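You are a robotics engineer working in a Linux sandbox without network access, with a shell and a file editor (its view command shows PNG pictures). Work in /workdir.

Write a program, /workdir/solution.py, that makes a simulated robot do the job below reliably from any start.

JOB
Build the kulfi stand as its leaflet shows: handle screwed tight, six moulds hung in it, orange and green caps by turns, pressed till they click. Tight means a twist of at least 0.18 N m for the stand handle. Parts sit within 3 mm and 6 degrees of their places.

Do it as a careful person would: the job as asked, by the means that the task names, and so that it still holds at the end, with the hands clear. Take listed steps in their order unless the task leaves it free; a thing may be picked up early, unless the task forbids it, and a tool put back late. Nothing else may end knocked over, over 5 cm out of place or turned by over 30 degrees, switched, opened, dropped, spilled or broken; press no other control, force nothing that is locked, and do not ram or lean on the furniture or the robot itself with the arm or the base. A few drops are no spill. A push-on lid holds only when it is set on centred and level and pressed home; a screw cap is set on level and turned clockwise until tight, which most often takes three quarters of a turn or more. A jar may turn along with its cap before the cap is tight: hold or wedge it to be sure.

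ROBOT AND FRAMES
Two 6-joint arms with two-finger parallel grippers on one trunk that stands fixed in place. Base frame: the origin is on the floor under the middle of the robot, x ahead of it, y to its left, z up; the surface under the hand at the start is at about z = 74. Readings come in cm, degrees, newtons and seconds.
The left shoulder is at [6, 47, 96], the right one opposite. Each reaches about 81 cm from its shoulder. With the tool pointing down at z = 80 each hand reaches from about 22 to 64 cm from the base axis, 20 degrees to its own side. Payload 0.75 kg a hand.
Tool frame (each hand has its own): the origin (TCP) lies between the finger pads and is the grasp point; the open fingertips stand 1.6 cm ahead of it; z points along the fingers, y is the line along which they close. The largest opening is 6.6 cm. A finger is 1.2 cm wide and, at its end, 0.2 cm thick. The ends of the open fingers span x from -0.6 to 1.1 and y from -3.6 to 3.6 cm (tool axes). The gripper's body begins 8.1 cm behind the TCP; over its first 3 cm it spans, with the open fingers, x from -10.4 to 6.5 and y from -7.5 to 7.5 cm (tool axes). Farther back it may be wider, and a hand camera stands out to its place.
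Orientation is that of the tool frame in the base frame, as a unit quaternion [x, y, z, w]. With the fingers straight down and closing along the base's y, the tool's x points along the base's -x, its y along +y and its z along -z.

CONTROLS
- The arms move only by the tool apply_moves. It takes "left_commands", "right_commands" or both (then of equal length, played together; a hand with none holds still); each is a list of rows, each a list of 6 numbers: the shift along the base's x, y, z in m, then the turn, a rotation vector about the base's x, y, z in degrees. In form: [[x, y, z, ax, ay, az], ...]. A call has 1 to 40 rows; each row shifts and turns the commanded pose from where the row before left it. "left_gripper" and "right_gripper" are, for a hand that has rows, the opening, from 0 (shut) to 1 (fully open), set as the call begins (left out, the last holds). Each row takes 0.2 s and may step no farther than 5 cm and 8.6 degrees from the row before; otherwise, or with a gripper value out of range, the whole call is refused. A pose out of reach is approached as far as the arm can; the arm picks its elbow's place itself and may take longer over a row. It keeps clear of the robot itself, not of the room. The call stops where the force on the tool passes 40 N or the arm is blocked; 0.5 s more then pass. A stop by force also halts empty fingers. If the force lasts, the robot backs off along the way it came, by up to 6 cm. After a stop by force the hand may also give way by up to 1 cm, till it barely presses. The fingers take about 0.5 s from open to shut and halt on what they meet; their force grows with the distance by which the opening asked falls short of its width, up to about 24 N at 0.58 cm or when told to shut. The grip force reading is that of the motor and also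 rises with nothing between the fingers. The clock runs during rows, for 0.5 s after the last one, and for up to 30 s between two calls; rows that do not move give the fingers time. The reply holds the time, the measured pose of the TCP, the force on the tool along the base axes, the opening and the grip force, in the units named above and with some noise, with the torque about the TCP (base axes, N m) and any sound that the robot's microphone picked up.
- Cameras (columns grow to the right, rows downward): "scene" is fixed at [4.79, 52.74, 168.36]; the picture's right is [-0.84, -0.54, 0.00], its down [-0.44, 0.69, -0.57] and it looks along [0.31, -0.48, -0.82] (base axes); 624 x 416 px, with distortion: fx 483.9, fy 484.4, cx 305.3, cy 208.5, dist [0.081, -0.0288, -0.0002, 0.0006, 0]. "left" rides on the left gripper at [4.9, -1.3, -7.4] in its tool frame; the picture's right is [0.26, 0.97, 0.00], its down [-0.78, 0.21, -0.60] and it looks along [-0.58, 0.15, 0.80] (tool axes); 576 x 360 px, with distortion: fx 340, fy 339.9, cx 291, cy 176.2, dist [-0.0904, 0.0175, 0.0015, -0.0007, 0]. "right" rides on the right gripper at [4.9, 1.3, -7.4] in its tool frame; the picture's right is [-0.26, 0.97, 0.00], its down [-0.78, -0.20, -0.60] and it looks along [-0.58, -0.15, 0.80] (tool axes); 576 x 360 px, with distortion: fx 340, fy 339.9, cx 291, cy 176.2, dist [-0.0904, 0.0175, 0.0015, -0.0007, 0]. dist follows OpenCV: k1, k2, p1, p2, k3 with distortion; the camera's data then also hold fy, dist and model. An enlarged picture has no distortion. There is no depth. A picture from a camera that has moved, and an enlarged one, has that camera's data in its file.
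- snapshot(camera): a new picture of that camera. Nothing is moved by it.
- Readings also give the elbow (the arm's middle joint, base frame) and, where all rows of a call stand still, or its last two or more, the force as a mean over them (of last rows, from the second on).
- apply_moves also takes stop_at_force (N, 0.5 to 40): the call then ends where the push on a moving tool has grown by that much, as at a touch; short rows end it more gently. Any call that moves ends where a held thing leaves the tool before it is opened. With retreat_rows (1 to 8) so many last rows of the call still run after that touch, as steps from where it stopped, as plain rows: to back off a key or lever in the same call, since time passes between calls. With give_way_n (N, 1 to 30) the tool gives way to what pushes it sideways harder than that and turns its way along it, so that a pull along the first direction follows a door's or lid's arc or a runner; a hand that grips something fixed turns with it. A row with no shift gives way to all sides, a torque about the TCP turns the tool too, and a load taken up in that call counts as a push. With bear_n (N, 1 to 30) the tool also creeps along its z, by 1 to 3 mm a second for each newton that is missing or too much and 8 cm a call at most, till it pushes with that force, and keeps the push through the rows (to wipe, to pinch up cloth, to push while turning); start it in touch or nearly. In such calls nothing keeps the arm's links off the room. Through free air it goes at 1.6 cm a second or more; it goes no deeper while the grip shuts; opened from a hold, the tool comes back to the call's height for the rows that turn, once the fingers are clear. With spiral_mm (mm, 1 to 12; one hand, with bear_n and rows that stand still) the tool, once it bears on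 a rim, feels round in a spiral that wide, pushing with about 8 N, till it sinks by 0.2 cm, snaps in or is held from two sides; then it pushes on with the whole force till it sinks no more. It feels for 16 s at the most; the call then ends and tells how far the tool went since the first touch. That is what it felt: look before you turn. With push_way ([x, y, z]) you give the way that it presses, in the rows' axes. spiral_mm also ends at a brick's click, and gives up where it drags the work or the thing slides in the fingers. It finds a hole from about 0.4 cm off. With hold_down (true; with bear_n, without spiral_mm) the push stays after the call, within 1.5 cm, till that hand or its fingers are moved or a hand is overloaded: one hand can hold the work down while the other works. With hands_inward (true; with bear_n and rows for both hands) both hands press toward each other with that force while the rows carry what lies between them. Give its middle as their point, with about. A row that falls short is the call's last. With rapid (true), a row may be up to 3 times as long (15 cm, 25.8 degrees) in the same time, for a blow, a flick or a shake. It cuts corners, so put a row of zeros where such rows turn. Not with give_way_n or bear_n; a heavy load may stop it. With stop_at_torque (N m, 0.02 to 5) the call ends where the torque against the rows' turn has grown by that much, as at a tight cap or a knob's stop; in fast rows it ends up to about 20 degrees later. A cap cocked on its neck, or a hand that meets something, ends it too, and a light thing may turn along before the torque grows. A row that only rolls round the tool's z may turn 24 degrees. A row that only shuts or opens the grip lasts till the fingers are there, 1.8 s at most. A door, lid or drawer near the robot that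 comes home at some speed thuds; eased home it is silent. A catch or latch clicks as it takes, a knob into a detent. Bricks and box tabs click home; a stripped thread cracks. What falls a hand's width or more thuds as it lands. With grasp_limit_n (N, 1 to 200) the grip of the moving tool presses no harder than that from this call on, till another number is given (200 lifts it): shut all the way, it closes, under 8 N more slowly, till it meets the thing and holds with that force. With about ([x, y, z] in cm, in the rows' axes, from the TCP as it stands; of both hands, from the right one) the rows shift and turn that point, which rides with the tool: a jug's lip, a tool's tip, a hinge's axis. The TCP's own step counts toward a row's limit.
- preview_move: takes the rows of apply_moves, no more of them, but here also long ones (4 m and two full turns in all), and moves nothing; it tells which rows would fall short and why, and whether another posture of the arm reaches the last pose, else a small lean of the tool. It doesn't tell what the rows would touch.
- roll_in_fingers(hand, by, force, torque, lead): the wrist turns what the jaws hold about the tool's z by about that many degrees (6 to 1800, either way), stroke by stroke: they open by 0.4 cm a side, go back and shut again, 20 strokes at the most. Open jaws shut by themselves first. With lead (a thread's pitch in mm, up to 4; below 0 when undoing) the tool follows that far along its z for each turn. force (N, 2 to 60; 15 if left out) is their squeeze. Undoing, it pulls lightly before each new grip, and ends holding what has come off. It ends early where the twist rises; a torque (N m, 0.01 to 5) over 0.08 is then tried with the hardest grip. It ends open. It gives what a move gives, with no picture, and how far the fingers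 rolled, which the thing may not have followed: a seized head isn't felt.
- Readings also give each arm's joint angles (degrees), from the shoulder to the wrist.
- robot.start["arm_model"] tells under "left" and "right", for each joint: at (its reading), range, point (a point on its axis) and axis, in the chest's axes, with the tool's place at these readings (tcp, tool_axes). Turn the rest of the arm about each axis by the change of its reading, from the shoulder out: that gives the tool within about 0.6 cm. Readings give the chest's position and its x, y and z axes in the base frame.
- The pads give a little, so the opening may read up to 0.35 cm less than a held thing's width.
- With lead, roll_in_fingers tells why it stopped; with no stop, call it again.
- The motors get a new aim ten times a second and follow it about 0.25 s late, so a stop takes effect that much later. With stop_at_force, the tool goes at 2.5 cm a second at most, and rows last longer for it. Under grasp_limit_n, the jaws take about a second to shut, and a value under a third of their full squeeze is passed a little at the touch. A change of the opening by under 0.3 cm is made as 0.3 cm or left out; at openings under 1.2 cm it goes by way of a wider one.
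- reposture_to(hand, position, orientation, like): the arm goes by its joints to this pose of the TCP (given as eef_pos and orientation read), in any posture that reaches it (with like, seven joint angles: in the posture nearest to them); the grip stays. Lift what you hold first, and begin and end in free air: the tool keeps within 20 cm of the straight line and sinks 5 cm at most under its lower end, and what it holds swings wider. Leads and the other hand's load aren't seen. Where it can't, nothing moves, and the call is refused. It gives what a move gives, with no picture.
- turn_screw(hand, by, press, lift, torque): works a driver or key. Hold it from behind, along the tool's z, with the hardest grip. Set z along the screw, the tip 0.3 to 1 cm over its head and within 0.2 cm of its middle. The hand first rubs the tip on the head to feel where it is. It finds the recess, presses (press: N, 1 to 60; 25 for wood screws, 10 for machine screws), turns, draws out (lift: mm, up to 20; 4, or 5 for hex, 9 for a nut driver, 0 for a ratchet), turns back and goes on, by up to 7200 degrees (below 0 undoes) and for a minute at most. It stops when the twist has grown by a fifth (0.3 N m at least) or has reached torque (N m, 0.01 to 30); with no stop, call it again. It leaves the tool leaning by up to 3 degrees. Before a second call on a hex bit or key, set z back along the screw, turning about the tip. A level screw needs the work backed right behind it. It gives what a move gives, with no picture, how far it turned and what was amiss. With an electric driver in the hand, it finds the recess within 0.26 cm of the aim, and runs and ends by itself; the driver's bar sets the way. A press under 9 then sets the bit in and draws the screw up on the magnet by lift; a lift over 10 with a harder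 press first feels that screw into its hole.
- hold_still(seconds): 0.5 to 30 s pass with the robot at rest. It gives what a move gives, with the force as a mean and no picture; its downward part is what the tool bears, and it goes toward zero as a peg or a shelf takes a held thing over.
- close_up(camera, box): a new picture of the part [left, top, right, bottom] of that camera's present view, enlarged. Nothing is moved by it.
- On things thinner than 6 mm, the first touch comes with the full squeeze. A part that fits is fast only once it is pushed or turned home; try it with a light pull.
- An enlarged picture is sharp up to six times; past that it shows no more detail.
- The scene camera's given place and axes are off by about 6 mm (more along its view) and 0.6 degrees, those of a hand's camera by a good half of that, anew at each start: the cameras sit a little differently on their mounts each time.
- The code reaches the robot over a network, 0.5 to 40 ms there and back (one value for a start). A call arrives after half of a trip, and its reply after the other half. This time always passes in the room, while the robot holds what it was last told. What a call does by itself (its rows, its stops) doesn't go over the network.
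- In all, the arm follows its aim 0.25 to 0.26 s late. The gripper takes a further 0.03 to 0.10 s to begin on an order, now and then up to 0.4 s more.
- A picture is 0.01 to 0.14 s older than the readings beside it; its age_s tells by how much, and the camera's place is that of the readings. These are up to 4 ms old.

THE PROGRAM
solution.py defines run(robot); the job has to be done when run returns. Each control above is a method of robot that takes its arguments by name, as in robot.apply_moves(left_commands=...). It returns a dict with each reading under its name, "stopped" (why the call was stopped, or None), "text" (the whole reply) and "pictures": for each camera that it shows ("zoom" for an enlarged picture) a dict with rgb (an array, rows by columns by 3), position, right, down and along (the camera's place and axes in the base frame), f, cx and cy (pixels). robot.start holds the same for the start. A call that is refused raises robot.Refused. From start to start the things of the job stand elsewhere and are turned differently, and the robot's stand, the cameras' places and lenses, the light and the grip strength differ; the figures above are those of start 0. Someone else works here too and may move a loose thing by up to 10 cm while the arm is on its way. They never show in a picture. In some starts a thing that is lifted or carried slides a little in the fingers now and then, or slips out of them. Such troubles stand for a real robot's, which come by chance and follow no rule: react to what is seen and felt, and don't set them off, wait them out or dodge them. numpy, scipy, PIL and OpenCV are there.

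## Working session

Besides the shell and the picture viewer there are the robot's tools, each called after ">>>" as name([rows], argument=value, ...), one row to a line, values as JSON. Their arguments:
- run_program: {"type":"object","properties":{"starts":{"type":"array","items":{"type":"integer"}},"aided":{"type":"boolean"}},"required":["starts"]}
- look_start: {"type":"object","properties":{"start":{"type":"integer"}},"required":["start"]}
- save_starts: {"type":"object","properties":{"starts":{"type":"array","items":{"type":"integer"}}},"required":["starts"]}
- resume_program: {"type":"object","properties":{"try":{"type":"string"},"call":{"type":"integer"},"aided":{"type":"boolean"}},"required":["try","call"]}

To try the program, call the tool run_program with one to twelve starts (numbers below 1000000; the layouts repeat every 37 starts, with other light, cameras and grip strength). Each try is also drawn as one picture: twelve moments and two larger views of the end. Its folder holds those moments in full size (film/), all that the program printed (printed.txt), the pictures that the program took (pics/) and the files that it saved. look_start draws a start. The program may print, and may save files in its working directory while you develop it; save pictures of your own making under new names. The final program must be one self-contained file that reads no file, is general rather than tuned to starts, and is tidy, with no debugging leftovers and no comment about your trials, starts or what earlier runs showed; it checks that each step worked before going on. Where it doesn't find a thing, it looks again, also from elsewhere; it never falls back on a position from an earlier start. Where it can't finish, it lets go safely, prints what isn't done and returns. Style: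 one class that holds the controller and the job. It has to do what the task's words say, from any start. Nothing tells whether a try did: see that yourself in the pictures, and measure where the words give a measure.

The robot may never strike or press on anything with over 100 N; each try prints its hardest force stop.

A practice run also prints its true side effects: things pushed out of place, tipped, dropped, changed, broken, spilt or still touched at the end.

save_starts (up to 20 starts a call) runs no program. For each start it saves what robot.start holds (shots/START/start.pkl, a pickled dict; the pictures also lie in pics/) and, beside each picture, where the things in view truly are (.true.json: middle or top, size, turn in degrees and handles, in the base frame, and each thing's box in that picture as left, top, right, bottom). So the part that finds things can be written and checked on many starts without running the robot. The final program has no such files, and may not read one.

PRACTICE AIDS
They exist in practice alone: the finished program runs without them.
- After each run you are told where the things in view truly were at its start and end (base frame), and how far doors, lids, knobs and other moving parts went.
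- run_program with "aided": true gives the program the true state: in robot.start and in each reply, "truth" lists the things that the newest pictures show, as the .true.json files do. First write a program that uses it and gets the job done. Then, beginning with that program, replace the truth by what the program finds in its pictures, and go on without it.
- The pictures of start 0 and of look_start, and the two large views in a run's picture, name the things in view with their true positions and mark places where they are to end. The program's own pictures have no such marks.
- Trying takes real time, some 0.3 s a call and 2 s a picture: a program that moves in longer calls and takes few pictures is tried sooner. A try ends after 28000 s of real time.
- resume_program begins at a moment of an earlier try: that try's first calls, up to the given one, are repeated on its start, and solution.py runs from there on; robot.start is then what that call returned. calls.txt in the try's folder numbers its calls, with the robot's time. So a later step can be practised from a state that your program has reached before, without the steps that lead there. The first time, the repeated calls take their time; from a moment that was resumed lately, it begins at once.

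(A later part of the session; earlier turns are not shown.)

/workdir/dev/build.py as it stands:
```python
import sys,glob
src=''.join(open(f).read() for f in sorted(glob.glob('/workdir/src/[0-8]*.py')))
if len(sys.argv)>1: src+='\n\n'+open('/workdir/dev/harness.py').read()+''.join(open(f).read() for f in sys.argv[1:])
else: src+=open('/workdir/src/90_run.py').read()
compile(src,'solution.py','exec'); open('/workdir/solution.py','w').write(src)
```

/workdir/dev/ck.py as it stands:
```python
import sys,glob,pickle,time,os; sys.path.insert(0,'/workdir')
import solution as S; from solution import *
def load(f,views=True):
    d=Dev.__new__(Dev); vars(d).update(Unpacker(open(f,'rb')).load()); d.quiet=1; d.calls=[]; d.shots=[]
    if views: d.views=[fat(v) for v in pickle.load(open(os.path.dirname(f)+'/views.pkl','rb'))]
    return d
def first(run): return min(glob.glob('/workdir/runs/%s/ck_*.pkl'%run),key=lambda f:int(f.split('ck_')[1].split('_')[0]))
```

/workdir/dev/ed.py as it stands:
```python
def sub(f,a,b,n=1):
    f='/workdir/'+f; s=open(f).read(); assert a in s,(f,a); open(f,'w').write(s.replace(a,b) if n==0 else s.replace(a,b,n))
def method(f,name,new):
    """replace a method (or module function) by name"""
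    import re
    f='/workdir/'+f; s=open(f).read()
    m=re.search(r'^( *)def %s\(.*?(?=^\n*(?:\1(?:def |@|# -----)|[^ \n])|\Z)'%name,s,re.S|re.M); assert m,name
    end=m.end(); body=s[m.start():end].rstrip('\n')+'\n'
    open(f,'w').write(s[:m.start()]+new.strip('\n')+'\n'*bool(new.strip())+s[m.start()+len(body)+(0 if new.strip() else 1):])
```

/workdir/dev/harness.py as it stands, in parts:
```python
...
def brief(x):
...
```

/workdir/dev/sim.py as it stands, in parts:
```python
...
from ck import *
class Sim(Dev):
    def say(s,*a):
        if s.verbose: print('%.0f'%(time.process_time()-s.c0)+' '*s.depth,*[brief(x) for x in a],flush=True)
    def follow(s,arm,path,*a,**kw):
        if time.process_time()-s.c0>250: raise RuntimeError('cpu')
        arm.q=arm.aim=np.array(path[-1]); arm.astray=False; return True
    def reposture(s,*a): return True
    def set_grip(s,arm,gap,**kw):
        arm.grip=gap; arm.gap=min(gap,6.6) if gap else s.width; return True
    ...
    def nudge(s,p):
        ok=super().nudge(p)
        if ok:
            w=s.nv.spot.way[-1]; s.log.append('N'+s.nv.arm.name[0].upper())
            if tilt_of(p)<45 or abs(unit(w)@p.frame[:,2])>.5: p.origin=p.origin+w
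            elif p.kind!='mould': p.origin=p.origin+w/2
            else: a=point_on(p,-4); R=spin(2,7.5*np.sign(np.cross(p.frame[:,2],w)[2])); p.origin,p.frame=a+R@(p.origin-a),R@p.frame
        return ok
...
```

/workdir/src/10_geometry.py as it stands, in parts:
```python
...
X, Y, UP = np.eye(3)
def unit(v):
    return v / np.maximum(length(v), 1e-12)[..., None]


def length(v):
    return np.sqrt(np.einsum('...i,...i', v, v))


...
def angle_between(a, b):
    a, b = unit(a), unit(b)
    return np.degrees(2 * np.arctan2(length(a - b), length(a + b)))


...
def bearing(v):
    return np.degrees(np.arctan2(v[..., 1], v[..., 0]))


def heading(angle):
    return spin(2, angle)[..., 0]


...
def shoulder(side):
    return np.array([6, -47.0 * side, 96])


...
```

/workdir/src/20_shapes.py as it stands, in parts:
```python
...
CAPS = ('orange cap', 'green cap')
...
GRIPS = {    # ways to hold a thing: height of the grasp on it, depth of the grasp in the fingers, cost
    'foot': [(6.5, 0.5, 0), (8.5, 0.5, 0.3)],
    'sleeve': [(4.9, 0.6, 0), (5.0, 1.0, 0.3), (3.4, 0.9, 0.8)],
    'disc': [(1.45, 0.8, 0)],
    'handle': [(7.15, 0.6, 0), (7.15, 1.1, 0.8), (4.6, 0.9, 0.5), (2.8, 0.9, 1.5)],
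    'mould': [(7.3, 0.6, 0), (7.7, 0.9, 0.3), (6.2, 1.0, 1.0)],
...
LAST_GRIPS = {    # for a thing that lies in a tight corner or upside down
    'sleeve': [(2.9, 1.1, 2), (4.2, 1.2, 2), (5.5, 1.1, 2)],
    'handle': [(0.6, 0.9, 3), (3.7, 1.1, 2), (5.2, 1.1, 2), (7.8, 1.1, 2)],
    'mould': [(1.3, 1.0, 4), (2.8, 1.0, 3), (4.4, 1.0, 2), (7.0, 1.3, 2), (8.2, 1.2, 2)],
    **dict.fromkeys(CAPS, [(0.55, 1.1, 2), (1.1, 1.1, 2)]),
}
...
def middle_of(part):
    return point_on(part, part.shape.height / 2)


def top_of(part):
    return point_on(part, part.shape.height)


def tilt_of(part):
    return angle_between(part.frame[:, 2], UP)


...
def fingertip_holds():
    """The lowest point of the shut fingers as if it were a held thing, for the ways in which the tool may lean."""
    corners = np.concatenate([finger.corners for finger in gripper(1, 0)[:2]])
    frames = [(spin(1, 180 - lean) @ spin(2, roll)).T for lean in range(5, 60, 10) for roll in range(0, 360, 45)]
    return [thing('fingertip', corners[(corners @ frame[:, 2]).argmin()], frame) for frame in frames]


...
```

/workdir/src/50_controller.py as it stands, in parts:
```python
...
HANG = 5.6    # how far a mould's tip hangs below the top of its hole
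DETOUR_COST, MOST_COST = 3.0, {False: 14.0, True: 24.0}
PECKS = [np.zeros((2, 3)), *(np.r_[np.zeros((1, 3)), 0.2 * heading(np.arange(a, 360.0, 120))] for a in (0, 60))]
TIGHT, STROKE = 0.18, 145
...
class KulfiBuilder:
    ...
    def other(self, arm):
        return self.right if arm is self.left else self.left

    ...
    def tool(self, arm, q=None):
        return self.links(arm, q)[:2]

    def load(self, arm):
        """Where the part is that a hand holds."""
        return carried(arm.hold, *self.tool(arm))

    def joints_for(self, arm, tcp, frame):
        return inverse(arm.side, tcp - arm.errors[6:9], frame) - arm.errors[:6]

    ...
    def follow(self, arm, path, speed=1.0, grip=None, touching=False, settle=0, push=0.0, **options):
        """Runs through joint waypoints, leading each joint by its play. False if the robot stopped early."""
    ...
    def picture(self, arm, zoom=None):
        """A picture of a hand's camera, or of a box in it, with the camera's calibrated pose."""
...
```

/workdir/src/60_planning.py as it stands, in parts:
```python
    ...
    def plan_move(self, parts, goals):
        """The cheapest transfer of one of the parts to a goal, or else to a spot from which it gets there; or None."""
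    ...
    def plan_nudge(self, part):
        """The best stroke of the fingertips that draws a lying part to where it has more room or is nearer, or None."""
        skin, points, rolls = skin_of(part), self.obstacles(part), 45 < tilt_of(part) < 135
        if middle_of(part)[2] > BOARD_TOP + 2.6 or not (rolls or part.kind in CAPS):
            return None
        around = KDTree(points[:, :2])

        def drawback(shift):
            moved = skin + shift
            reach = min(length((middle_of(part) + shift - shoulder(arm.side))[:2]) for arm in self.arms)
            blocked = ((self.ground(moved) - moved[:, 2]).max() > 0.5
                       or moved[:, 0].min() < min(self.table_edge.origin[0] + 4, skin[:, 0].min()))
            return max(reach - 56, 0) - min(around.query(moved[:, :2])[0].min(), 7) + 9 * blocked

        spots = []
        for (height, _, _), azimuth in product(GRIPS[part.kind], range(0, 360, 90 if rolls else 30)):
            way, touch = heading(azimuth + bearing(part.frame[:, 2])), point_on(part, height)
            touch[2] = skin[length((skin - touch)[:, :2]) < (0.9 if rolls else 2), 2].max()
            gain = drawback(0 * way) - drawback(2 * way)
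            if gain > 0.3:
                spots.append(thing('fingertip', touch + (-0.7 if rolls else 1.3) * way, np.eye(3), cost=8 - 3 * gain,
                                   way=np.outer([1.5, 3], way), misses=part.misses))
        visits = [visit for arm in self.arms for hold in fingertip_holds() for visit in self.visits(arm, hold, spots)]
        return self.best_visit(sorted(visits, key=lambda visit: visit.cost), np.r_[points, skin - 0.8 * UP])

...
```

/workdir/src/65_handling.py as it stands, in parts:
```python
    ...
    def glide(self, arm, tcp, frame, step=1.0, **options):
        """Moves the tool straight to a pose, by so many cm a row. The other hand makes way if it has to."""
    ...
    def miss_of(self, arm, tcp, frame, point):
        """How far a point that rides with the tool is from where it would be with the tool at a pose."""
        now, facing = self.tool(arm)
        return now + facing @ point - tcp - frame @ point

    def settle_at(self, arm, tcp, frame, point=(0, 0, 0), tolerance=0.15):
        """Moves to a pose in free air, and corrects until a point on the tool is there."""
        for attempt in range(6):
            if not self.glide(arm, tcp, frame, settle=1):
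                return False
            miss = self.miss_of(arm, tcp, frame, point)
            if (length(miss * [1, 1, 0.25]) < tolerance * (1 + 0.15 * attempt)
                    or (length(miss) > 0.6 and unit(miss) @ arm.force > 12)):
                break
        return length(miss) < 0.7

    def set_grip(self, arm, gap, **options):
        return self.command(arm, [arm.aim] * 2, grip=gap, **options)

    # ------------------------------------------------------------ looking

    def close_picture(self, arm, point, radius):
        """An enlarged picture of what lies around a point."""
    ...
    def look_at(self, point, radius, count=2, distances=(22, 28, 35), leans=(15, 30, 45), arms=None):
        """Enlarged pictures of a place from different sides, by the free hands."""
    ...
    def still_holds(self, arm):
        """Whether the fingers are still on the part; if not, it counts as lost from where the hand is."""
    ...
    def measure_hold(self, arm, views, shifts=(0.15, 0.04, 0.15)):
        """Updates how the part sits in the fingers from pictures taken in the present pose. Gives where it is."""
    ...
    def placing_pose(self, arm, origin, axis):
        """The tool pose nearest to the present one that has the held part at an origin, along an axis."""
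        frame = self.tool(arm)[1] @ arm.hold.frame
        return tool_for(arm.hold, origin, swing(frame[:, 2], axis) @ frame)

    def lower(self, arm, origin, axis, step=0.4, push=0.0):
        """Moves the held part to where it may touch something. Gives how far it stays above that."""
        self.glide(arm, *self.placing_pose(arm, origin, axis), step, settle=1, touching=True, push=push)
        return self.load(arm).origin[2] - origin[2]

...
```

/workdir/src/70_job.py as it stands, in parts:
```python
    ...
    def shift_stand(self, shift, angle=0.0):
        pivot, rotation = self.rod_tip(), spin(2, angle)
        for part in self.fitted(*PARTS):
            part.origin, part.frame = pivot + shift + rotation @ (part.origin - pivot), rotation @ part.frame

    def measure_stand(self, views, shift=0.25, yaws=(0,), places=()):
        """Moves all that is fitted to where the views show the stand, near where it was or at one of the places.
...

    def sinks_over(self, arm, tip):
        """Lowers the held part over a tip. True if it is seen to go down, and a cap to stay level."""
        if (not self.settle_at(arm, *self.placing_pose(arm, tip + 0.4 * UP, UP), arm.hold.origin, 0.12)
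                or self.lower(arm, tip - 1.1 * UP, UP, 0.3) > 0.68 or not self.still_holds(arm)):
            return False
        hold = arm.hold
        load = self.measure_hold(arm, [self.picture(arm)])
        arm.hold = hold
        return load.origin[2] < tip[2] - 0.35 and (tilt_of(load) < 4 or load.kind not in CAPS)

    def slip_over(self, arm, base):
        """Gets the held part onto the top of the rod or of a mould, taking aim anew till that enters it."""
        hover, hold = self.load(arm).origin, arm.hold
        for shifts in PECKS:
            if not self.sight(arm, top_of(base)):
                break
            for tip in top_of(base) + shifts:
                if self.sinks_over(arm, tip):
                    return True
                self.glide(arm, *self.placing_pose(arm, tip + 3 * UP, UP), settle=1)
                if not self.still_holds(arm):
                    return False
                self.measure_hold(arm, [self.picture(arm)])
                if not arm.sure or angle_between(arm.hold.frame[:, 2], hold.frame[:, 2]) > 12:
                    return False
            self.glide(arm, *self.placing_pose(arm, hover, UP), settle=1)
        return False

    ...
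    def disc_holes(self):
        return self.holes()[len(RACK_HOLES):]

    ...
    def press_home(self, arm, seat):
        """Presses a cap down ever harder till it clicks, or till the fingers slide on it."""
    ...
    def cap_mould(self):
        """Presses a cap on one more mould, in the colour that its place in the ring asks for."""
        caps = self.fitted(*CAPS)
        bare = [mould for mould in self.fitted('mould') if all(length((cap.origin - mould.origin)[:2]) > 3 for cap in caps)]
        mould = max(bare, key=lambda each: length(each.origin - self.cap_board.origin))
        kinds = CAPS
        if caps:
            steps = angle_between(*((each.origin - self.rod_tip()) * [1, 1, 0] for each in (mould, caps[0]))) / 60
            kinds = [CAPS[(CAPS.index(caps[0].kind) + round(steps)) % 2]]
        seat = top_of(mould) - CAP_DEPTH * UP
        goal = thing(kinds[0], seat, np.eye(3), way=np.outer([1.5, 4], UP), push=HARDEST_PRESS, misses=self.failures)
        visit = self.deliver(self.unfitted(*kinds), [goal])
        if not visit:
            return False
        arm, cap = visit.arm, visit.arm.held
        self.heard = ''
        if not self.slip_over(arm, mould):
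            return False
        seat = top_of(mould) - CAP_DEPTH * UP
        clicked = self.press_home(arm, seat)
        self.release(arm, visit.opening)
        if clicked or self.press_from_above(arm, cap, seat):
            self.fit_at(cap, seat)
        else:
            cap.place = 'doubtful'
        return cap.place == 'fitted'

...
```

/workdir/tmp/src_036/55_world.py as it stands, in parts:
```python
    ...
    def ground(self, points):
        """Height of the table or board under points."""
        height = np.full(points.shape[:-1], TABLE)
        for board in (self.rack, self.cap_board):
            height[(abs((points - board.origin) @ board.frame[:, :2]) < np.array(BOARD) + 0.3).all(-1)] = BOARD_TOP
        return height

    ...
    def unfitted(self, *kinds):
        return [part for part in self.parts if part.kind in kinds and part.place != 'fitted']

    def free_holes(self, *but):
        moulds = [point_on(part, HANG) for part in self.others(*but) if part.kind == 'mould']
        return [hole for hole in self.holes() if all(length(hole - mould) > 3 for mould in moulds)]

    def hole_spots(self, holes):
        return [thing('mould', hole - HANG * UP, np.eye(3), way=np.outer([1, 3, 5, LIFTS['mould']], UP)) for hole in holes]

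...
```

```bash
cd /workdir && cat > tmp/e.py <<'EOF'
import sys; sys.path.insert(0,'dev')
from ed import *
sub('src/20_shapes.py',"for lean in range(5, 60, 10) for roll in range(0, 360, 45)]","for lean in (5, 20, *range(35, 70, 5))\n              for roll in range(0, 360, 45)]")
sub('src/60_planning.py',"product(GRIPS[part.kind], range(0, 360, 90 if rolls else 30)):","product(GRIPS[part.kind] + LAST_GRIPS[part.kind][1:3] * int(rolls),\n                                               range(0, 360, 90 if rolls else 30)):")
EOF
python3 tmp/e.py && python3 dev/build.py dev/full.py && cat > dev/t32.py <<'EOF'
from sim import *
n=int(sys.argv[1]); f=glob.glob('/workdir/runs/036_start%d/ck_%s_*.pkl'%(n,sys.argv[2]))[0]
d=load(f,False); d.__class__=Sim; d.verbose=False; d.quiet=0; d.depth=0; d.log=[]; d.failures=int(sys.argv[3]); d.said=''; d.c0=0
part=max([p for p in d.unfitted('mould') if tilt_of(p)>45],key=lambda p:middle_of(p)[0]); part.misses=0
MOST_COST[False]=40;MOST_COST[True]=40
goals=d.hole_spots([h for h in d.free_holes() if length(d.disc_holes()-h).min()<1])
for i in range(6):
    c=time.process_time(); out=[]
    for d.failures in (2,1): out.append(brief(d.plan_move([part],goals)))
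    print(middle_of(part),'%.0f'%bearing(part.frame[:,2]),'reach %.1f'%length((middle_of(part)-shoulder(-1))[:2]),*out,'%.0fs'%(time.process_time()-c),sep='\n   ' if 0 else ' ')
    c=time.process_time(); ok=d.nudge(part); print('   nudge',ok,brief(d.nv),d.nv and (d.nv.spot.origin,d.nv.spot.way[-1],d.nv.spot.cost.round(1)),'%.0fs'%(time.process_time()-c))
    if not ok: break
EOF
cd dev && (python3 t32.py 16 1035 1 > ../tmp/a16.txt & python3 t32.py 19 693 1 > ../tmp/a19.txt; wait; cut -c1-330 ../tmp/a16.txt ../tmp/a19.txt)
```

```text
[64.78  4.09 75.79] -101 reach 72.8 None None 1s
[62.57  3.82 76.1 ] -89 reach 71.2 plan(24.60 visit(left lean-105 tilt48 az81 c9.98 o4.9) -> visit(left lean-105 tilt30 az41 c0.91 o5.8)) None 7sTraceback (most recent call last):
  File "/workdir/dev/t32.py", line 11, in <module>
    c=time.process_time(); ok=d.nudge(part); print('   nudge',ok,brief(d.nv),d.nv and (d.nv.spot.origin,d.nv.spot.way[-1],d.nv.spot.cost.round(1)),'%.0fs'%(time.process_time()-c))
                              ~~~~~~~^^^^^^
  File "/workdir/dev/sim.py", line 33, in nudge
    ok=super().nudge(p)
  File "/workdir/solution.py", line 2315, in method
    try: r=getattr(KulfiBuilder,name)(s,*a,**kw)
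           ~~~~~~~~~~~~~~~~~~~~~~~~~~^^^^^^^^^^^
  File "/workdir/solution.py", line 1824, in nudge
    self.set_grip(arm, 0)
    ~~~~~~~~~~~~~^^^^^^^^
  File "/workdir/dev/sim.py", line 11, in set_grip
    arm.grip=gap; arm.gap=min(gap,6.6) if gap else s.width; return True
                                                   ^^^^^^^
AttributeError: 'Sim' object has no attribute 'width'
Traceback (most recent call last):
  File "/workdir/dev/t32.py", line 11, in <module>
    c=time.process_time(); ok=d.nudge(part); print('   nudge',ok,brief(d.nv),d.nv and (d.nv.spot.origin,d.nv.spot.way[-1],d.nv.spot.cost.round(1)),'%.0fs'%(time.process_time()-c))
                              ~~~~~~~^^^^^^
  File "/workdir/dev/sim.py", line 33, in nudge
    ok=super().nudge(p)
  File "/workdir/solution.py", line 2315, in method
    try: r=getattr(KulfiBuilder,name)(s,*a,**kw)
           ~~~~~~~~~~~~~~~~~~~~~~~~~~^^^^^^^^^^^
  File "/workdir/solution.py", line 1824, in nudge
    self.set_grip(arm, 0)
    ~~~~~~~~~~~~~^^^^^^^^
  File "/workdir/dev/sim.py", line 11, in set_grip
    arm.grip=gap; arm.gap=min(gap,6.6) if gap else s.width; return True
                                                   ^^^^^^^
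AttributeError: 'Sim' object has no attribute 'width'
```

```bash
cd /workdir/dev && sed -i 's/^class Sim(Dev):/class Sim(Dev):\n    width=0/' sim.py && sed -i 's/        ok=super().nudge(p)/        s.width=0; ok=super().nudge(p)/' sim.py && (python3 t32.py 16 1035 1 > ../tmp/a16.txt & python3 t32.py 19 693 1 > ../tmp/a19.txt; wait; cat ../tmp/a16.txt ../tmp/a19.txt | sed 's/np.float64//g; s/array//g; s/visit//g' | cut -c1-260 )
```

```text
[64.78  4.09 75.79] -101 reach 72.8 None None 1s
   nudge True (left lean-60 tilt60 az165 c7.74 o1.6) (([65.44,  3.85, 78.11]), ([-2.94,  0.59,  0.  ]), (3.7)) 1s
[63.76  4.36 75.79] -109 reach 71.8 plan(15.76 (right lean25 tilt56 az-71 c6.11 o5.7) -> (right lean25 tilt54 az135 c0.62 o5.7)) None 11s
   nudge True (left lean-45 tilt45 az150 c-19.65 o1.6) (([63.95,  4.93, 78.11]), ([-0.97, -2.84,  0.  ]), (-22.8)) 1s
[62.79  1.52 75.79] -109 reach 72.8 plan(6.61 (right lean40 tilt39 az-95 c3.47 o5.7) -> (right lean40 tilt40 az-30 c0.66 o5.7)) plan(7.28 (right lean35 tilt43 az-93 c3.74 o5.8) -> (right lean35 tilt35 az-30 c2.32 o5.3)) 4s
   nudge True (right lean50 tilt50 az60 c5.56 o1.6) (([62.38, -1.83, 78.72]), ([-2.84,  0.97,  0.  ]), (3.9)) 0s
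[61.81  1.93 75.79] -116 reach 71.7 plan(5.88 (right lean10 tilt67 az-150 c3.08 o5.7) -> (right lean10 tilt10 az75 c0.68 o5.2)) plan(7.06 (right lean35 tilt42 az-116 c3.52 o5.8) -> (right lean35 tilt35 az-30 c2.32 o5.3)) 6s
   nudge True (right lean45 tilt45 az60 c6.10 o1.6) (([60.97, -1.35, 78.72]), ([-2.69,  1.33,  0.  ]), (4.8)) 0s
[60.9   2.46 75.79] -124 reach 70.7 plan(4.88 (right lean40 tilt39 az-110 c1.74 o5.7) -> (right lean40 tilt40 az-30 c0.66 o5.7)) plan(5.40 (right lean35 tilt42 az-124 c1.86 o5.8) -> (right lean35 tilt35 az-30 c2.32 o5.3)) 3s
   nudge True (right lean-45 tilt45 az-120 c6.31 o1.6) (([59.63, -0.68, 78.72]), ([-2.49,  1.67,  0.  ]), (5.3)) 0s
[60.06  3.11 75.79] -131 reach 69.6 plan(7.15 (right lean40 tilt44 az-158 c4.00 o5.7) -> (right lean40 tilt40 az-30 c0.66 o5.7)) plan(7.17 (right lean35 tilt48 az-161 c3.63 o5.8) -> (right lean35 tilt35 az-30 c2.32 o5.3)) 5s
   nudge True (left lean-40 tilt40 az135 c5.98 o1.6) (([58.33,  1.15, 78.72]), ([-1.98, -2.25,  0.  ]), (5.2)) 1s
[62.57  3.82 76.1 ] -89 reach 71.2 plan(24.60 (left lean-105 tilt48 az81 c9.98 o4.9) -> (left lean-105 tilt30 az41 c0.91 o5.8)) None 7s
   nudge True (left lean-55 tilt55 az165 c4.31 o1.6) (([63.23,  5.33, 77.62]), ([-3.  , -0.07,  0.  ]), (3.2)) 0s
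[61.49  3.87 76.1 ] -96 reach 70.3 plan(20.23 (left lean-100 tilt47 az77 c7.56 o4.9) -> (left lean-100 tilt36 az-5 c2.89 o5.8)) None 7s
   nudge True (left lean-55 tilt55 az165 c4.42 o1.6) (([62.34,  5.28, 77.62]), ([-2.98,  0.32,  0.  ]), (3.5)) 0s
[60.42  4.05 76.1 ] -104 reach 69.3 plan(16.84 (left lean-100 tilt33 az71 c4.18 o5.8) -> (left lean-100 tilt36 az-5 c2.89 o5.8)) plan(19.16 (left lean-105 tilt35 az69 c5.40 o5.3) -> (left lean-105 tilt39 az-8 c4.80 o5.3)) 11s
   nudge True (left lean50 tilt50 az-15 c4.67 o1.6) (([61.45,  5.34, 77.62]), ([-2.92,  0.7 ,  0.  ]), (4.0)) 1s
[59.39  4.37 76.1 ] -111 reach 68.3 plan(13.77 (left lean90 tilt30 az-111 c4.47 o5.3) -> (left lean90 tilt32 az180 c1.34 o5.8)) plan(14.09 (left lean90 tilt30 az-111 c4.47 o5.3) -> (left lean90 tilt32 az180 c1.34 o5.8)) 10s
   nudge True (left lean-40 tilt40 az135 c4.94 o1.6) (([58.96,  3.26, 78.32]), ([-1.08, -2.8 ,  0.  ]), (4.3)) 1s
[58.31  1.57 76.1 ] -111 reach 69.3 plan(15.64 (left lean90 tilt45 az-111 c4.65 o4.9) -> (left lean90 tilt32 az180 c1.33 o5.8)) plan(18.35 (left lean-100 tilt33 az64 c4.57 o5.3) -> (left lean-100 tilt36 az-5 c4.68 o4.9)) 12s
   nudge True (left lean-40 tilt40 az150 c3.44 o1.6) (([59.5 ,  2.72, 77.62]), ([-2.8 ,  1.08,  0.  ]), (2.7)) 0s
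[57.33  2.03 76.1 ] -119 reach 68.2 plan(12.87 (left lean90 tilt30 az-119 c3.58 o5.3) -> (left lean90 tilt32 az180 c1.34 o5.8)) plan(13.20 (left lean90 tilt30 az-119 c3.58 o5.3) -> (left lean90 tilt32 az180 c1.34 o5.8)) 10s
   nudge True (left lean-40 tilt40 az150 c3.07 o1.6) (([57.04,  0.03, 78.32]), ([-2.63,  1.43,  0.  ]), (2.5)) 0s
```

```bash
cd /workdir && cat dev/t27.py && cd dev && python3 t27.py 036 | tail -50 | cut -c1-200; cat ed.py; cat ../a ../q
```

```text
import re,glob,sys
rows=[];sup=[]
for f in sorted(sum((glob.glob('/workdir/runs/%s_*/printed.txt'%r) for r in sys.argv[1:]),[])):
    cur=None;last=None;lowers=[]
    for l in open(f):
        if '> cap_mould' in l: cur=dict(f=f.split('/')[-2],pecks=0,c=None,first=None)
        if cur is None: continue
        m=re.search(r'bring = visit\((\w+) lean(\S+) tilt(\S+) az(\S+) c(\S+)',l)
        if m: cur.update(arm=m[1],lean=m[2],c=float(m[5]))
        m=re.search(r'measure_hold = .* t(\S+) s(\S+) d.* tilt(\S+)',l)
        if m: prev,last=last,(float(m[1]),float(m[2]),m[3])
        m=re.search(r'lower \[(.*?)\].* = (\S+) F',l)
        if m:
            low=float(m[2]); cur['at']=m[1]
            if cur.get('want'): sup[-1].append(low); cur['want']=0
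        if 'sinks_over' in l:
            cur['pecks']+=1
            if 'True' in l: sup.append([cur['f'],prev[1],last,low]); cur['want']=1
        if 'press_home' in l and sup: sup[-1].append('True' in l)
        if 'cap_mould =' in l:
            if cur['pecks']: rows.append((cur['c'],cur['arm'][0],cur['lean'],cur['pecks'],'True' in l))
            cur=None
rows.sort()
print(' '.join('%.1f%s:%d%s'%(r[0],r[1],r[3],'' if r[4] else '!') for r in rows))
sup.sort(key=lambda s:s[2][1]-s[1])
for s in sup[:12]: print(s)
print(sorted(s[3] for s in sup)[-8:],sorted(s[4] for s in sup if len(s)>4)[-8:])
0.1r:1 0.2r:1 0.3r:1 0.3r:1 0.3r:2 0.4r:2 0.4l:1 0.4r:2! 0.5r:2 0.5r:1 0.6r:1 0.6r:1 0.7r:2 0.7r:1 0.7r:1 0.7r:1 0.7r:1 0.8r:1 0.8r:1 0.9r:1 1.0r:1 1.0l:1 1.0r:2 1.1r:1 1.1r:2! 1.1r:5! 1.2r:2! 1.2r:1 
['036_start20', 0.85, (0.1, 0.72, '0'), 0.37, 0.45, True]
['036_start15', 0.88, (0.8, 0.8, '1'), 0.22, 0.61, True]
['036_start14', 0.9, (0.9, 0.84, '1'), 0.14, 0.52, True]
['036_start20', 0.89, (0.2, 0.86, '0'), 0.41, 0.42, True]
['036_start17', 0.8, (0.6, 0.79, '1'), 0.12, 0.39, True]
['036_start17', 0.88, (0.3, 0.88, '0'), 0.01, 0.35, True]
['036_start17', 0.78, (0.5, 0.78, '16'), 0.68, 1.07, False]
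['036_start13', 0.8, (0.6, 0.81, '1'), 0.07, 0.34, True]
['036_start13', 0.87, (0.1, 0.88, '0'), 0.31, 0.5, True]
['036_start13', 0.82, (0.5, 0.83, '1'), 0.31, 0.38, True]
['036_start18', 0.9, (0.1, 0.91, '0'), -0.1, 0.29, True]
['036_start20', 0.82, (0.3, 0.84, '0'), 0.1, 0.41, True]
[0.22, 0.25, 0.31, 0.31, 0.37, 0.41, 0.45, 0.68] [0.52, 0.52, 0.54, 0.59, 0.6, 0.61, 0.61, 1.07]
def sub(f,a,b,n=1):
    f='/workdir/'+f; s=open(f).read(); assert a in s,(f,a); open(f,'w').write(s.replace(a,b) if n==0 else s.replace(a,b,n))
def method(f,name,new):
    """replace a method (or module function) by name"""
    import re
    f='/workdir/'+f; s=open(f).read()
    m=re.search(r'^( *)def %s\(.*?(?=^\n*(?:\1(?:def |@|# -----)|[^ \n])|\Z)'%name,s,re.S|re.M); assert m,name
    end=m.end(); body=s[m.start():end].rstrip('\n')+'\n'
    open(f,'w').write(s[:m.start()]+new.strip('\n')+'\n'*bool(new.strip())+s[m.start()+len(body)+(0 if new.strip() else 1):])
#!/bin/bash
# a RUN START...: anomalies
r=$1; shift
for s in "$@"; do echo "== $s"; grep -v '^$' /workdir/runs/${r}_start$s/printed.txt | grep 'STOPPED\|PREVIEW\|SHORT\|TEXT\|= False\|plan_move = None\|bring = None\|plan_slide = None\|VERDICT\|Error\|Not done\|stock [a-z]\|real \|make_room\|put_aside\|search_stand\|thud\|crack\|tighten' | grep -v 'take = False\|search_for = False\|force on the tool changed' | sed 's/  */ /g; s/\[ /[/g; s/ \]/]/g' | cut -c1-${W:-110} | awk '{k=$0; sub(/^\[[0-9]+ [0-9]+s\]/,"",k); if(c[k]++<2) print}' | head -${N:-14}; done
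#!/bin/bash
# q RUN START a b [grep -v pattern]: printed lines between two calls
grep -v '^$' /workdir/runs/$1_start$2/printed.txt | awk -F'[][ ]' -v a=$3 -v b=$4 '{if($1=="")n=$2} (n>=a && n<=b)' | grep -v "${5:-look_at\|CHECKP\| confirm\| sight\|lift = True\|take = True\| fetch = [lr]\|release\|search_for}" | sed 's/  */ /g; s/\[ /[/g; s/ \]/]/g' | cut -c1-${W:-150}
```

```bash
cd /workdir && cat > tmp/e.py <<'EOF'
import sys; sys.path.insert(0,'dev')
from ed import *
method('src/70_job.py','sight','''
    def side_views(self, arm, point):
        """Pictures of the held part and a point below it, taken by the other hand if that gets there."""
        load = self.load(arm)
        return self.look_at((point + load.origin) / 2, length(point - load.origin) / 2 + 4.5, 2, (26, 33, 42),
                            (55, 64, 72), [self.other(arm)]) or [self.picture(arm)]

    def sight(self, arm, point):
        """Measures where the stand is below the held part. False if it doesn't show where it is thought to be."""
        load, views = self.load(arm), self.side_views(arm, point)
        disagreement = middle_of(load) - middle_of(self.measure_hold(arm, views, 0.25))
        seen = self.measure_stand(views)
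        self.shift_stand(disagreement * seen)
        arm.hold.origin += disagreement @ self.tool(arm)[1]
        return seen
''')
method('src/70_job.py','sinks_over','''
    def sinks_over(self, arm, tip):
        """Lowers the held part over a tip. True if it is felt and seen to go down, and a cap to stay level.

        It enters by the shoulder alone, since joints that break loose one after another would swing it aside.
        """
        dip = np.degrees(1 / length((tip - shoulder(arm.side))[:2])) * np.eye(6)[1]
        entry = self.joints_for(arm, *self.placing_pose(arm, tip - 0.1 * UP, UP))
        if not self.settle_at(arm, *self.tool(arm, entry - 0.7 * dip), arm.hold.origin, 0.11):
            return False
        way = np.linspace(0, self.load(arm).origin[2] - tip[2] + 0.55, 5)[1:]
        self.follow(arm, arm.q + np.outer(way, dip), settle=1, touching=True)
        is_cap, hold = arm.held.kind in CAPS, arm.hold
        for depth, most_left in CAP_ENTRY if is_cap else ROD_ENTRY:
            if self.lower(arm, tip - depth * UP, UP, 0.3) > most_left or not self.still_holds(arm):
                return False
        load = self.measure_hold(arm, [self.picture(arm)])
        arm.hold = hold
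        return load.origin[2] < tip[2] - 0.35 and (tilt_of(load) < 4 or not is_cap)
''')
method('src/70_job.py','slip_over','''
    def slip_over(self, arm, base):
        """Gets the held part onto the top of the rod or of a mould, taking aim anew till that enters it."""
        hover, hold = self.load(arm).origin[2] - top_of(base)[2], arm.hold
        for shift in PECKS:
            if not (self.sight(arm, top_of(base)) and angle_between(arm.hold.frame[:, 2], hold.frame[:, 2]) < 12):
                break
            if self.sinks_over(arm, top_of(base) + shift) or 'snap' in self.heard:
                return True
            self.glide(arm, *self.placing_pose(arm, top_of(base) + shift + hover * UP, UP), settle=1)
            if not (self.still_holds(arm) and self.measure_hold(arm, [self.picture(arm)]) and arm.sure):
                break
        return False
''')
sub('src/70_job.py','''        arm, cap = visit.arm, visit.arm.held
''','''        arm, cap, hover = visit.arm, visit.arm.held, self.tool(visit.arm)
''')
sub('src/70_job.py','''        clicked = self.press_home(arm, seat)
''','''        clicked = self.press_home(arm, seat)
        if not clicked and tilt_of(self.measure_hold(arm, self.side_views(arm, seat), 0.25)) > 8:
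            self.glide(arm, *hover, settle=1)
            return False
''')
sub('src/50_controller.py',"PECKS = [np.zeros((2, 3)), *(np.r_[np.zeros((1, 3)), 0.2 * heading(np.arange(a, 360.0, 120))] for a in (0, 60))]",
"""PECKS = np.c_[[0, 0, 0, 0.2, 0.2, 0.2, 0.2, 0.2, 0.2]] * heading(np.array([0, 0, 0, 0, 120, 240, 60, 180, 300.0]))
ROD_ENTRY, CAP_ENTRY = [(1.1, 0.68)], [(1.1, 0.6), (1.5, 0.85)]    # depth aimed at, and how far it may stay above that""")
sub('src/50_controller.py',"{False: 14.0, True: 24.0}","{False: 20.0, True: 28.0}")
method('src/65_handling.py','settle_at','''
    def settle_at(self, arm, tcp, frame, point=(0, 0, 0), tolerance=0.15):
        """Moves to a pose in free air, and corrects until a point on the tool is there.

        A miss along the way in which the shoulder lifts the point counts less.
        """
        lever = tcp + frame @ point - shoulder(arm.side)
        slant = np.r_[lever[:2] * -lever[2] / length(lever[:2]) ** 2, 0.75]
        for attempt in range(6):
            if not self.glide(arm, tcp, frame, settle=1):
                return False
            miss = self.miss_of(arm, tcp, frame, point)
            if (length(miss - miss[2] * slant) < tolerance * (1 + 0.15 * attempt)
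                    or (length(miss) > 0.6 and unit(miss) @ arm.force > 12)):
                break
        return length(miss) < 0.7
''')
sub('src/60_planning.py','''            blocked = ((self.ground(moved) - moved[:, 2]).max() > 0.5
''','''            blocked = (((self.ground(moved) > moved[:, 2] + 0.5) & (self.ground(moved) > self.ground(skin))).sum() > 3
''')
EOF
python3 tmp/e.py && python3 dev/build.py dev/full.py && cd dev && (python3 t32.py 16 1035 1 > ../tmp/a16.txt & python3 t32.py 19 693 1 > ../tmp/a19.txt; wait; cat ../tmp/a16.txt ../tmp/a19.txt | sed 's/np.float64//g; s/array//g; s/visit//g; s/ *-> ([^)]*)//g' | cut -c1-200 )
```

```text
[64.78  4.09 75.79] -101 reach 72.8 None None 1s
   nudge True (left lean-60 tilt60 az165 c7.74 o1.6) (([65.44,  3.85, 78.11]), ([-2.94,  0.59,  0.  ]), (3.7)) 1s
[63.76  4.36 75.79] -109 reach 71.8 plan(15.76 (right lean25 tilt56 az-71 c6.11 o5.7)) None 10s
   nudge True (left lean-55 tilt55 az165 c6.93 o1.6) (([64.39,  4.05, 78.11]), ([-2.84,  0.97,  0.  ]), (4.2)) 1s
[62.78  4.77 75.79] -116 reach 70.8 plan(10.50 (right lean40 tilt44 az-90 c7.36 o5.7)) plan(11.14 (left lean-80 tilt44 az71 c6.56 o4.9)) 2s
   nudge True (left lean-45 tilt45 az135 c5.35 o1.6) (([62.27,  3.74, 78.47]), ([-1.33, -2.69,  0.  ]), (3.8)) 0s
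[61.45  2.08 75.79] -116 reach 71.4 plan(6.05 (right lean-45 tilt34 az76 c2.43 o5.7)) plan(6.71 (right lean35 tilt42 az-116 c3.18 o5.8)) 6s
   nudge True (right lean-45 tilt45 az-120 c6.07 o1.6) (([60.61, -1.2 , 78.72]), ([-2.69,  1.33,  0.  ]), (4.8)) 0s
[60.53  2.61 75.79] -124 reach 70.3 plan(4.89 (right lean40 tilt37 az-124 c1.75 o5.7)) plan(5.23 (right lean35 tilt42 az-124 c1.69 o5.8)) 3s
   nudge True (right lean-40 tilt40 az-135 c6.45 o1.6) (([59.49, -0.2 , 78.72]), ([-2.49,  1.67,  0.  ]), (5.4)) 0s
[59.7   3.26 75.79] -131 reach 69.3 plan(6.85 (right lean40 tilt44 az-158 c3.71 o5.7)) plan(8.71 (right lean35 tilt48 az-161 c5.17 o5.8)) 5s
   nudge True (left lean-40 tilt40 az135 c5.44 o1.6) (([58.23,  1.59, 78.72]), ([-1.98, -2.25,  0.  ]), (4.8)) 1s
[62.57  3.82 76.1 ] -89 reach 71.2 plan(24.60 (left lean-105 tilt48 az81 c9.98 o4.9)) None 7s
   nudge True (left lean-55 tilt55 az165 c4.31 o1.6) (([63.23,  5.33, 77.62]), ([-3.  , -0.07,  0.  ]), (3.2)) 0s
[61.49  3.87 76.1 ] -96 reach 70.3 plan(20.23 (left lean-100 tilt47 az77 c7.56 o4.9)) None 7s
   nudge True (left lean-55 tilt55 az165 c4.42 o1.6) (([62.34,  5.28, 77.62]), ([-2.98,  0.32,  0.  ]), (3.5)) 0s
[60.42  4.05 76.1 ] -104 reach 69.3 plan(16.84 (left lean-100 tilt33 az71 c4.18 o5.8)) plan(19.16 (left lean-105 tilt35 az69 c5.40 o5.3)) 10s
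   nudge True (left lean50 tilt50 az-15 c4.67 o1.6) (([61.45,  5.34, 77.62]), ([-2.92,  0.7 ,  0.  ]), (4.0)) 1s
[59.39  4.37 76.1 ] -111 reach 68.3 plan(13.77 (left lean90 tilt30 az-111 c4.47 o5.3)) plan(14.09 (left lean90 tilt30 az-111 c4.47 o5.3)) 10s
   nudge True (left lean-40 tilt40 az135 c4.94 o1.6) (([58.96,  3.26, 78.32]), ([-1.08, -2.8 ,  0.  ]), (4.3)) 1s
[58.31  1.57 76.1 ] -111 reach 69.3 plan(15.64 (left lean90 tilt45 az-111 c4.65 o4.9)) plan(18.35 (left lean-100 tilt33 az64 c4.57 o5.3)) 11s
   nudge True (left lean-40 tilt40 az150 c3.44 o1.6) (([59.5 ,  2.72, 77.62]), ([-2.8 ,  1.08,  0.  ]), (2.7)) 0s
[57.33  2.03 76.1 ] -119 reach 68.2 plan(12.87 (left lean90 tilt30 az-119 c3.58 o5.3)) plan(13.20 (left lean90 tilt30 az-119 c3.58 o5.3)) 10s
   nudge True (left lean-40 tilt40 az150 c3.07 o1.6) (([57.04,  0.03, 78.32]), ([-2.63,  1.43,  0.  ]), (2.5)) 0s
```

```bash
cd /workdir
cp -r src tmp/src_037
```

```text
(no output)
```

>>> resume_program(try="036_start16", call=1035, aided=true)

```text
start 16: the program ran to its end; ended at 2011 s after 541 calls; force stops 0; side effects: none; picture: runs/037_start16/film.png
truly, at the start (base frame, cm): kulfi stand foot middle [45.0, -7.2, 79.1], turned 150.0 degrees; black sleeve middle [63.9, 34.9, 76.9], turned -107.0 degrees; holed disc middle [59.4, -33.1, 75.8], turned -89.0 degrees; kulfi mould middle [47.0, 25.0, 79.5], turned 90.0 degrees; kulfi mould middle [55.0, 25.0, 79.5], turned 90.0 degrees; kulfi mould middle [68.8, 23.2, 78.3], turned 84.0 degrees; kulfi mould middle [49.0, 4.3, 75.7], turned -156.0 degrees; kulfi mould middle [57.2, 10.1, 79.1], turned 78.0 degrees; kulfi mould middle [64.8, 4.2, 75.7], turned -66.0 degrees; stand handle middle [40.6, 10.6, 76.1], turned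 75.0 degrees; orange cap middle [37.4, -24.0, 75.6], turned 161.0 degrees; green cap middle [36.0, -43.4, 75.6], turned -34.0 degrees; orange cap middle [38.7, -33.3, 75.6], turned 91.0 degrees; green cap middle [45.8, -25.5, 75.6], turned 91.0 degrees; orange cap middle [45.9, -33.3, 75.6], turned 91.0 degrees; green cap middle [44.0, -40.5, 75.6], turned -26.0 degrees
truly, at the end (base frame, cm): kulfi stand foot middle [38.7, -7.8, 79.1], turned 152.0 degrees; holed disc middle [38.7, -7.8, 82.0], turned -59.0 degrees; kulfi mould middle [45.0, -7.7, 80.1], turned 138.0 degrees; kulfi mould middle [32.5, -7.8, 80.1], turned 82.0 degrees; kulfi mould middle [42.0, -13.1, 80.1], turned -173.0 degrees; kulfi mould middle [35.7, -13.2, 80.1], turned 103.0 degrees; kulfi mould middle [35.6, -2.4, 80.1], turned 56.0 degrees; kulfi mould middle [41.8, -2.3, 80.1], turned 31.0 degrees; stand handle middle [38.7, -7.8, 87.2], turned 97.0 degrees; orange cap middle [35.7, -13.2, 84.0], turned 25.0 degrees; green cap middle [42.0, -13.1, 84.0], turned -61.0 degrees; orange cap middle [35.6, -2.4, 84.0], turned -179.0 degrees; green cap middle [41.8, -2.3, 84.0], turned -93.0 degrees; orange cap middle [45.0, -7.7, 84.0], turned -150.0 degrees; green cap middle [32.5, -7.8, 84.0], turned -9.0 degrees; red tiffin tin middle [37.9, 50.2, 76.3], turned -90.0 degrees
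```

```bash
cd /workdir && ./q 037 16 1035 1290 "look_at\|CHECKP\| confirm\| sight\|lift = True\|take = True\| fetch = [lr]\|release\|search_for\|stand fit\|measure_stand" | head -80; ./a 037 16; cd dev; python3 t27.py 037
```

```text
[1035 1401s] RESTORED /workdir/runs/036_start16/ck_1035_hang.pkl
[1035 1401s] > hang_mould
[1035 1401s] > fetch [mould[64.78 4.09 75.79] t76.8] [mould[41.63 -2.52 80.01] t0.0]
[1035 1401s] plan_move = None
[1035 1401s] fetch = None
[1035 1401s] hang_mould = False
[1044 1415s] resync right
[1045 1415s] > hang_mould
[1045 1415s] > fetch [mould[64.78 4.09 75.79] t76.8] [mould[41.74 -2.39 80.22] t0.0]
[1045 1415s] plan_move = None
[1045 1415s] plan_clearing = None
[1045 1415s] > nudge mould[64.78 4.09 75.79] t76.8
[1045 1415s] plan_nudge mould[64.78 4.09 75.79] t76.8 = visit(left lean-60 tilt60 az165 c7.74 o1.6)
[1058 1434s] nudge = True
[1065 1446s] resync left
[1066 1446s] rate mould[64.26 4.15 75.8] t76.7 s0.65 r1.46 d0.03 n572 [-0.04 -0.05 0.1]
[1066 1446s] plan_move = None
[1066 1446s] plan_clearing = None
[1066 1446s] > nudge mould[64.26 4.15 75.8] t76.7
[1066 1446s] plan_nudge mould[64.26 4.15 75.8] t76.7 = visit(left lean-50 tilt50 az135 c7.16 o1.6)
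[1081 1466s] nudge = True
[1084 1469s] resync left
[1089 1477s] rate mould[64.21 4.53 76.62] t79.3 s0.06 r0.10 d0.06 n571 [1.71 -0.27 0.72]
[1094 1485s] resync left
[1104 1494s] candidates = [mould[41.44 -2.51 80.57] t0.4 s0.24 r0.51 d0.28, mould[54.97 24.79 79.91] t1.5 s0.22 r0.49 d0.05 ..7]
[1104 1494s] candidates = [mould[62.51 4.59 75.95] t81.8 s0.66 r1.46 d0.03, mould[75.7 -5.87 79.19] t0.2 s0.99 r1.24 d0.36 ..60]
[1107 1500s] resync left
[1111 1504s] rate mould[62.46 4.63 76.] t81.5 s0.68 r1.53 d0.03 n571 [-0.04 -0.17 0.1]
[1111 1504s] plan_move = plan(13.44 visit(right lean25 tilt57 az-149 c5.05 o5.8) -> visit(right lean25 tilt55 az68 c1.12 o5.8))
[1111 1504s] > take mould[62.46 4.63 76.] t81.5 visit(right lean25 tilt57 az-149 c5.05 o5.8)
[1114 1517s] resync right
[1116 1518s] rate mould[62.75 4.38 75.66] t75.0 s0.71 r0.60 d0.10 n109 [0.25 -0.42 -0.24]
[1123 1525s] grip = True
[1125 1527s] > set_down right [mould[54.29 -39.65 76.61] t79.0]
[1126 1527s] measure_hold = mould[62.28 4.84 80.93] t84.7 s0.55 d0.08 off[-0.12 -0.16 0.43] tilt83
[1131 1538s] measure_hold = mould[54.27 -39.27 80.48] t77.7 s0.56 d0.07 off[-0.03 0.13 0.38] tilt76
[1131 1538s] bring = visit(right lean28 tilt52 az70 c0.89 o5.8)
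[1131 1538s] > put right mould[54.29 -39.65 76.61] t79.0 5.80
[1137 1543s] lower [54.29 -43.87 75.64] = 0.50 F [-7.8 -3.6 6.8]
[1143 1547s] rate mould[53.25 -39.73 76.81] t75.9 s0.57 r0.67 d0.05 n156 [-0.15 0.07 0.31]
[1143 1547s] put = True
[1143 1547s] set_down = True
[1150 1553s] rate mould[53.34 -39.9 76.79] t76.7 s0.67 r1.33 d0.02 n545 [-0.06 -0.1 0.29]
[1150 1553s] plan_move = plan(3.15 visit(right lean-40 tilt37 az-85 c0.40 o5.8) -> visit(right lean-40 tilt40 az150 c1.96 o5.3))
[1150 1553s] > take mould[53.34 -39.9 76.79] t76.7 visit(right lean-40 tilt37 az-85 c0.40 o5.8)
[1156 1566s] rate mould[53.3 -40.01 76.17] t75.4 s0.47 r1.00 d0.13 n140 [-0.1 -0.21 -0.33]
[1159 1567s] rate mould[53.24 -39.86 76.81] t76.7 s0.45 r1.01 d0.06 n350 [-0.16 -0.06 0.31]
[1164 1572s] grip = True
[1167 1574s] measure_hold = mould[53.2 -40.05 81.28] t76.6 s0.61 d0.03 off[-0.2 -0.05 0.18] tilt77
[1170 1584s] measure_hold = mould[41.66 -2.28 87.77] t0.5 s0.69 d0.03 off[0.06 0.02 0.27] tilt1
[1170 1584s] bring = visit(right lean-40 tilt40 az149 c2.46 o5.3)
[1171 1584s] > put right mould[41.58 -2.62 80.12] t0.0 5.30
[1177 1589s] lower [41.58 -2.62 75.67] = 0.38 F [-2.3 -5.1 4.2]
[1183 1593s] rate mould[41.64 -2.54 80.39] t0.9 s0.66 r1.41 d0.07 n138 [0.04 -0.04 0.29]
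[1183 1593s] put = True
[1183 1593s] hang_mould = True
[1183 1593s] > cap_mould
[1183 1593s] > fetch [orange cap[45.77 -33.32 75.68] t3.3, orange cap[37.29 -24.04 75.73] t3.5 ..6] [orange cap[35.38 -2.81 84.02] t0.0]
[1183 1593s] plan_move = plan(0.45 visit(right lean-0 tilt1 az-151 c0.10 o6.4) -> visit(right lean-0 tilt0 az120 c0.35 o5.9))
[1183 1593s] > take orange cap[38.54 -33.37 75.69] t1.2 visit(right lean-0 tilt1 az-151 c0.10 o6.4)
[1187 1601s] rate orange cap[38.54 -33.33 75.91] t1.9 s0.96 r1.58 d0.04 n77 [-0.16 -0.03 0.31]
[1190 1602s] rate orange cap[38.53 -33.33 75.89] t0.7 s0.91 r1.58 d0.02 n184 [-0.17 -0.03 0.29]
[1197 1607s] grip = True
[1200 1610s] measure_hold = orange cap[38.64 -33.13 80.39] t0.9 s0.88 d0.03 off[-0.06 -0.03 0.29] tilt0
[1203 1618s] measure_hold = orange cap[35.25 -2.73 88.08] t0.8 s0.93 d0.03 off[-0.05 -0.03 0.28] tilt1
[1203 1618s] bring = visit(right lean-0 tilt0 az-60 c0.13 o6.4)
[1207 1621s] PREVIEW left hand would fall short: row 33, 34, 35, 36, 37, 38, 39, 40 (row 33: the arm would meet the other arm; short by 2.7 cm and 5.0
[1207 1621s] travel left [86.83 42.93 54.8 -39.8 87.4 101.02] = False
[1212 1633s] measure_hold = orange cap[35.24 -2.84 87.83] t0.7 s0.82 d0.03 off[-0.06 -0.14 0.03] tilt1
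[1220 1639s] lower [35.47 -2.5 83.45] = 0.16 F [-5.5 -7.7 1.9]
[1222 1640s] lower [35.47 -2.5 83.05] = 0.54 F [-1.1 -2.6 7.5]
[1223 1640s] measure_hold = orange cap[35.56 -2.44 84.37] t0.4 s0.92 d0.03 off[-0.04 -0.04 0.27] tilt0
[1223 1640s] sinks_over = True
[1223 1640s] slip_over = True
[1225 1641s] lower [35.53 -2.4 83.05] 0.00 = 0.54 F [-3.7 -7.2 6.9]
[1227 1642s] lower [35.53 -2.4 83.05] 2.50 = 0.53 F [-7.5 -12.1 11.]
[1229 1644s] lower [35.53 -2.4 83.05] 5.00 = 0.50 F [-1.7 -3.1 17.2]
[1231 1645s] lower [35.53 -2.4 83.05] 7.50 = 0.49 F [-2.9 -3.2 16.]
[1233 1646s] HEARD snap
[1233 1646s] lower [35.53 -2.4 83.05] 10.00 = 0.40 F [-8.4 -12. 18.8]
== 16
[1035 1401s] plan_move = None
[1035 1401s] hang_mould = False
[1045 1415s] plan_move = None
[1207 1621s] PREVIEW left hand would fall short: row 33, 34, 35, 36, 37, 38, 39, 40 (row 33: the arm would mee
[1207 1621s] travel left [86.83 42.93 54.8 -39.8 87.4 101.02] = False
[1341 1765s] sinks_over = False
[1518 1954s] sinks_over = False
[1576 2011s] VERDICT s1 d1 h1 m6 c6 ogogog
[1576 2011s] real 1028 s, cpu 55 s
0.1r:1 0.5r:1 0.5r:2 0.6r:1 0.6r:1 1.2r:2
['037_start16', 0.9, (1.1, 0.86, '0'), 0.44, 0.44, True]
['037_start16', 0.85, (0.4, 0.86, '0'), 0.44, 0.42, True]
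['037_start16', 0.84, (0.6, 0.88, '1'), 0.51, 0.51, True]
['037_start16', 0.82, (0.4, 0.92, '0'), 0.54, 0.54, True]
['037_start16', 0.8, (0.1, 0.91, '0'), 0.46, 0.44, True]
['037_start16', 0.79, (0.8, 0.97, '0'), 0.42, 0.41, True]
[0.42, 0.44, 0.44, 0.46, 0.51, 0.54] [0.41, 0.42, 0.44, 0.44, 0.51, 0.54]
```

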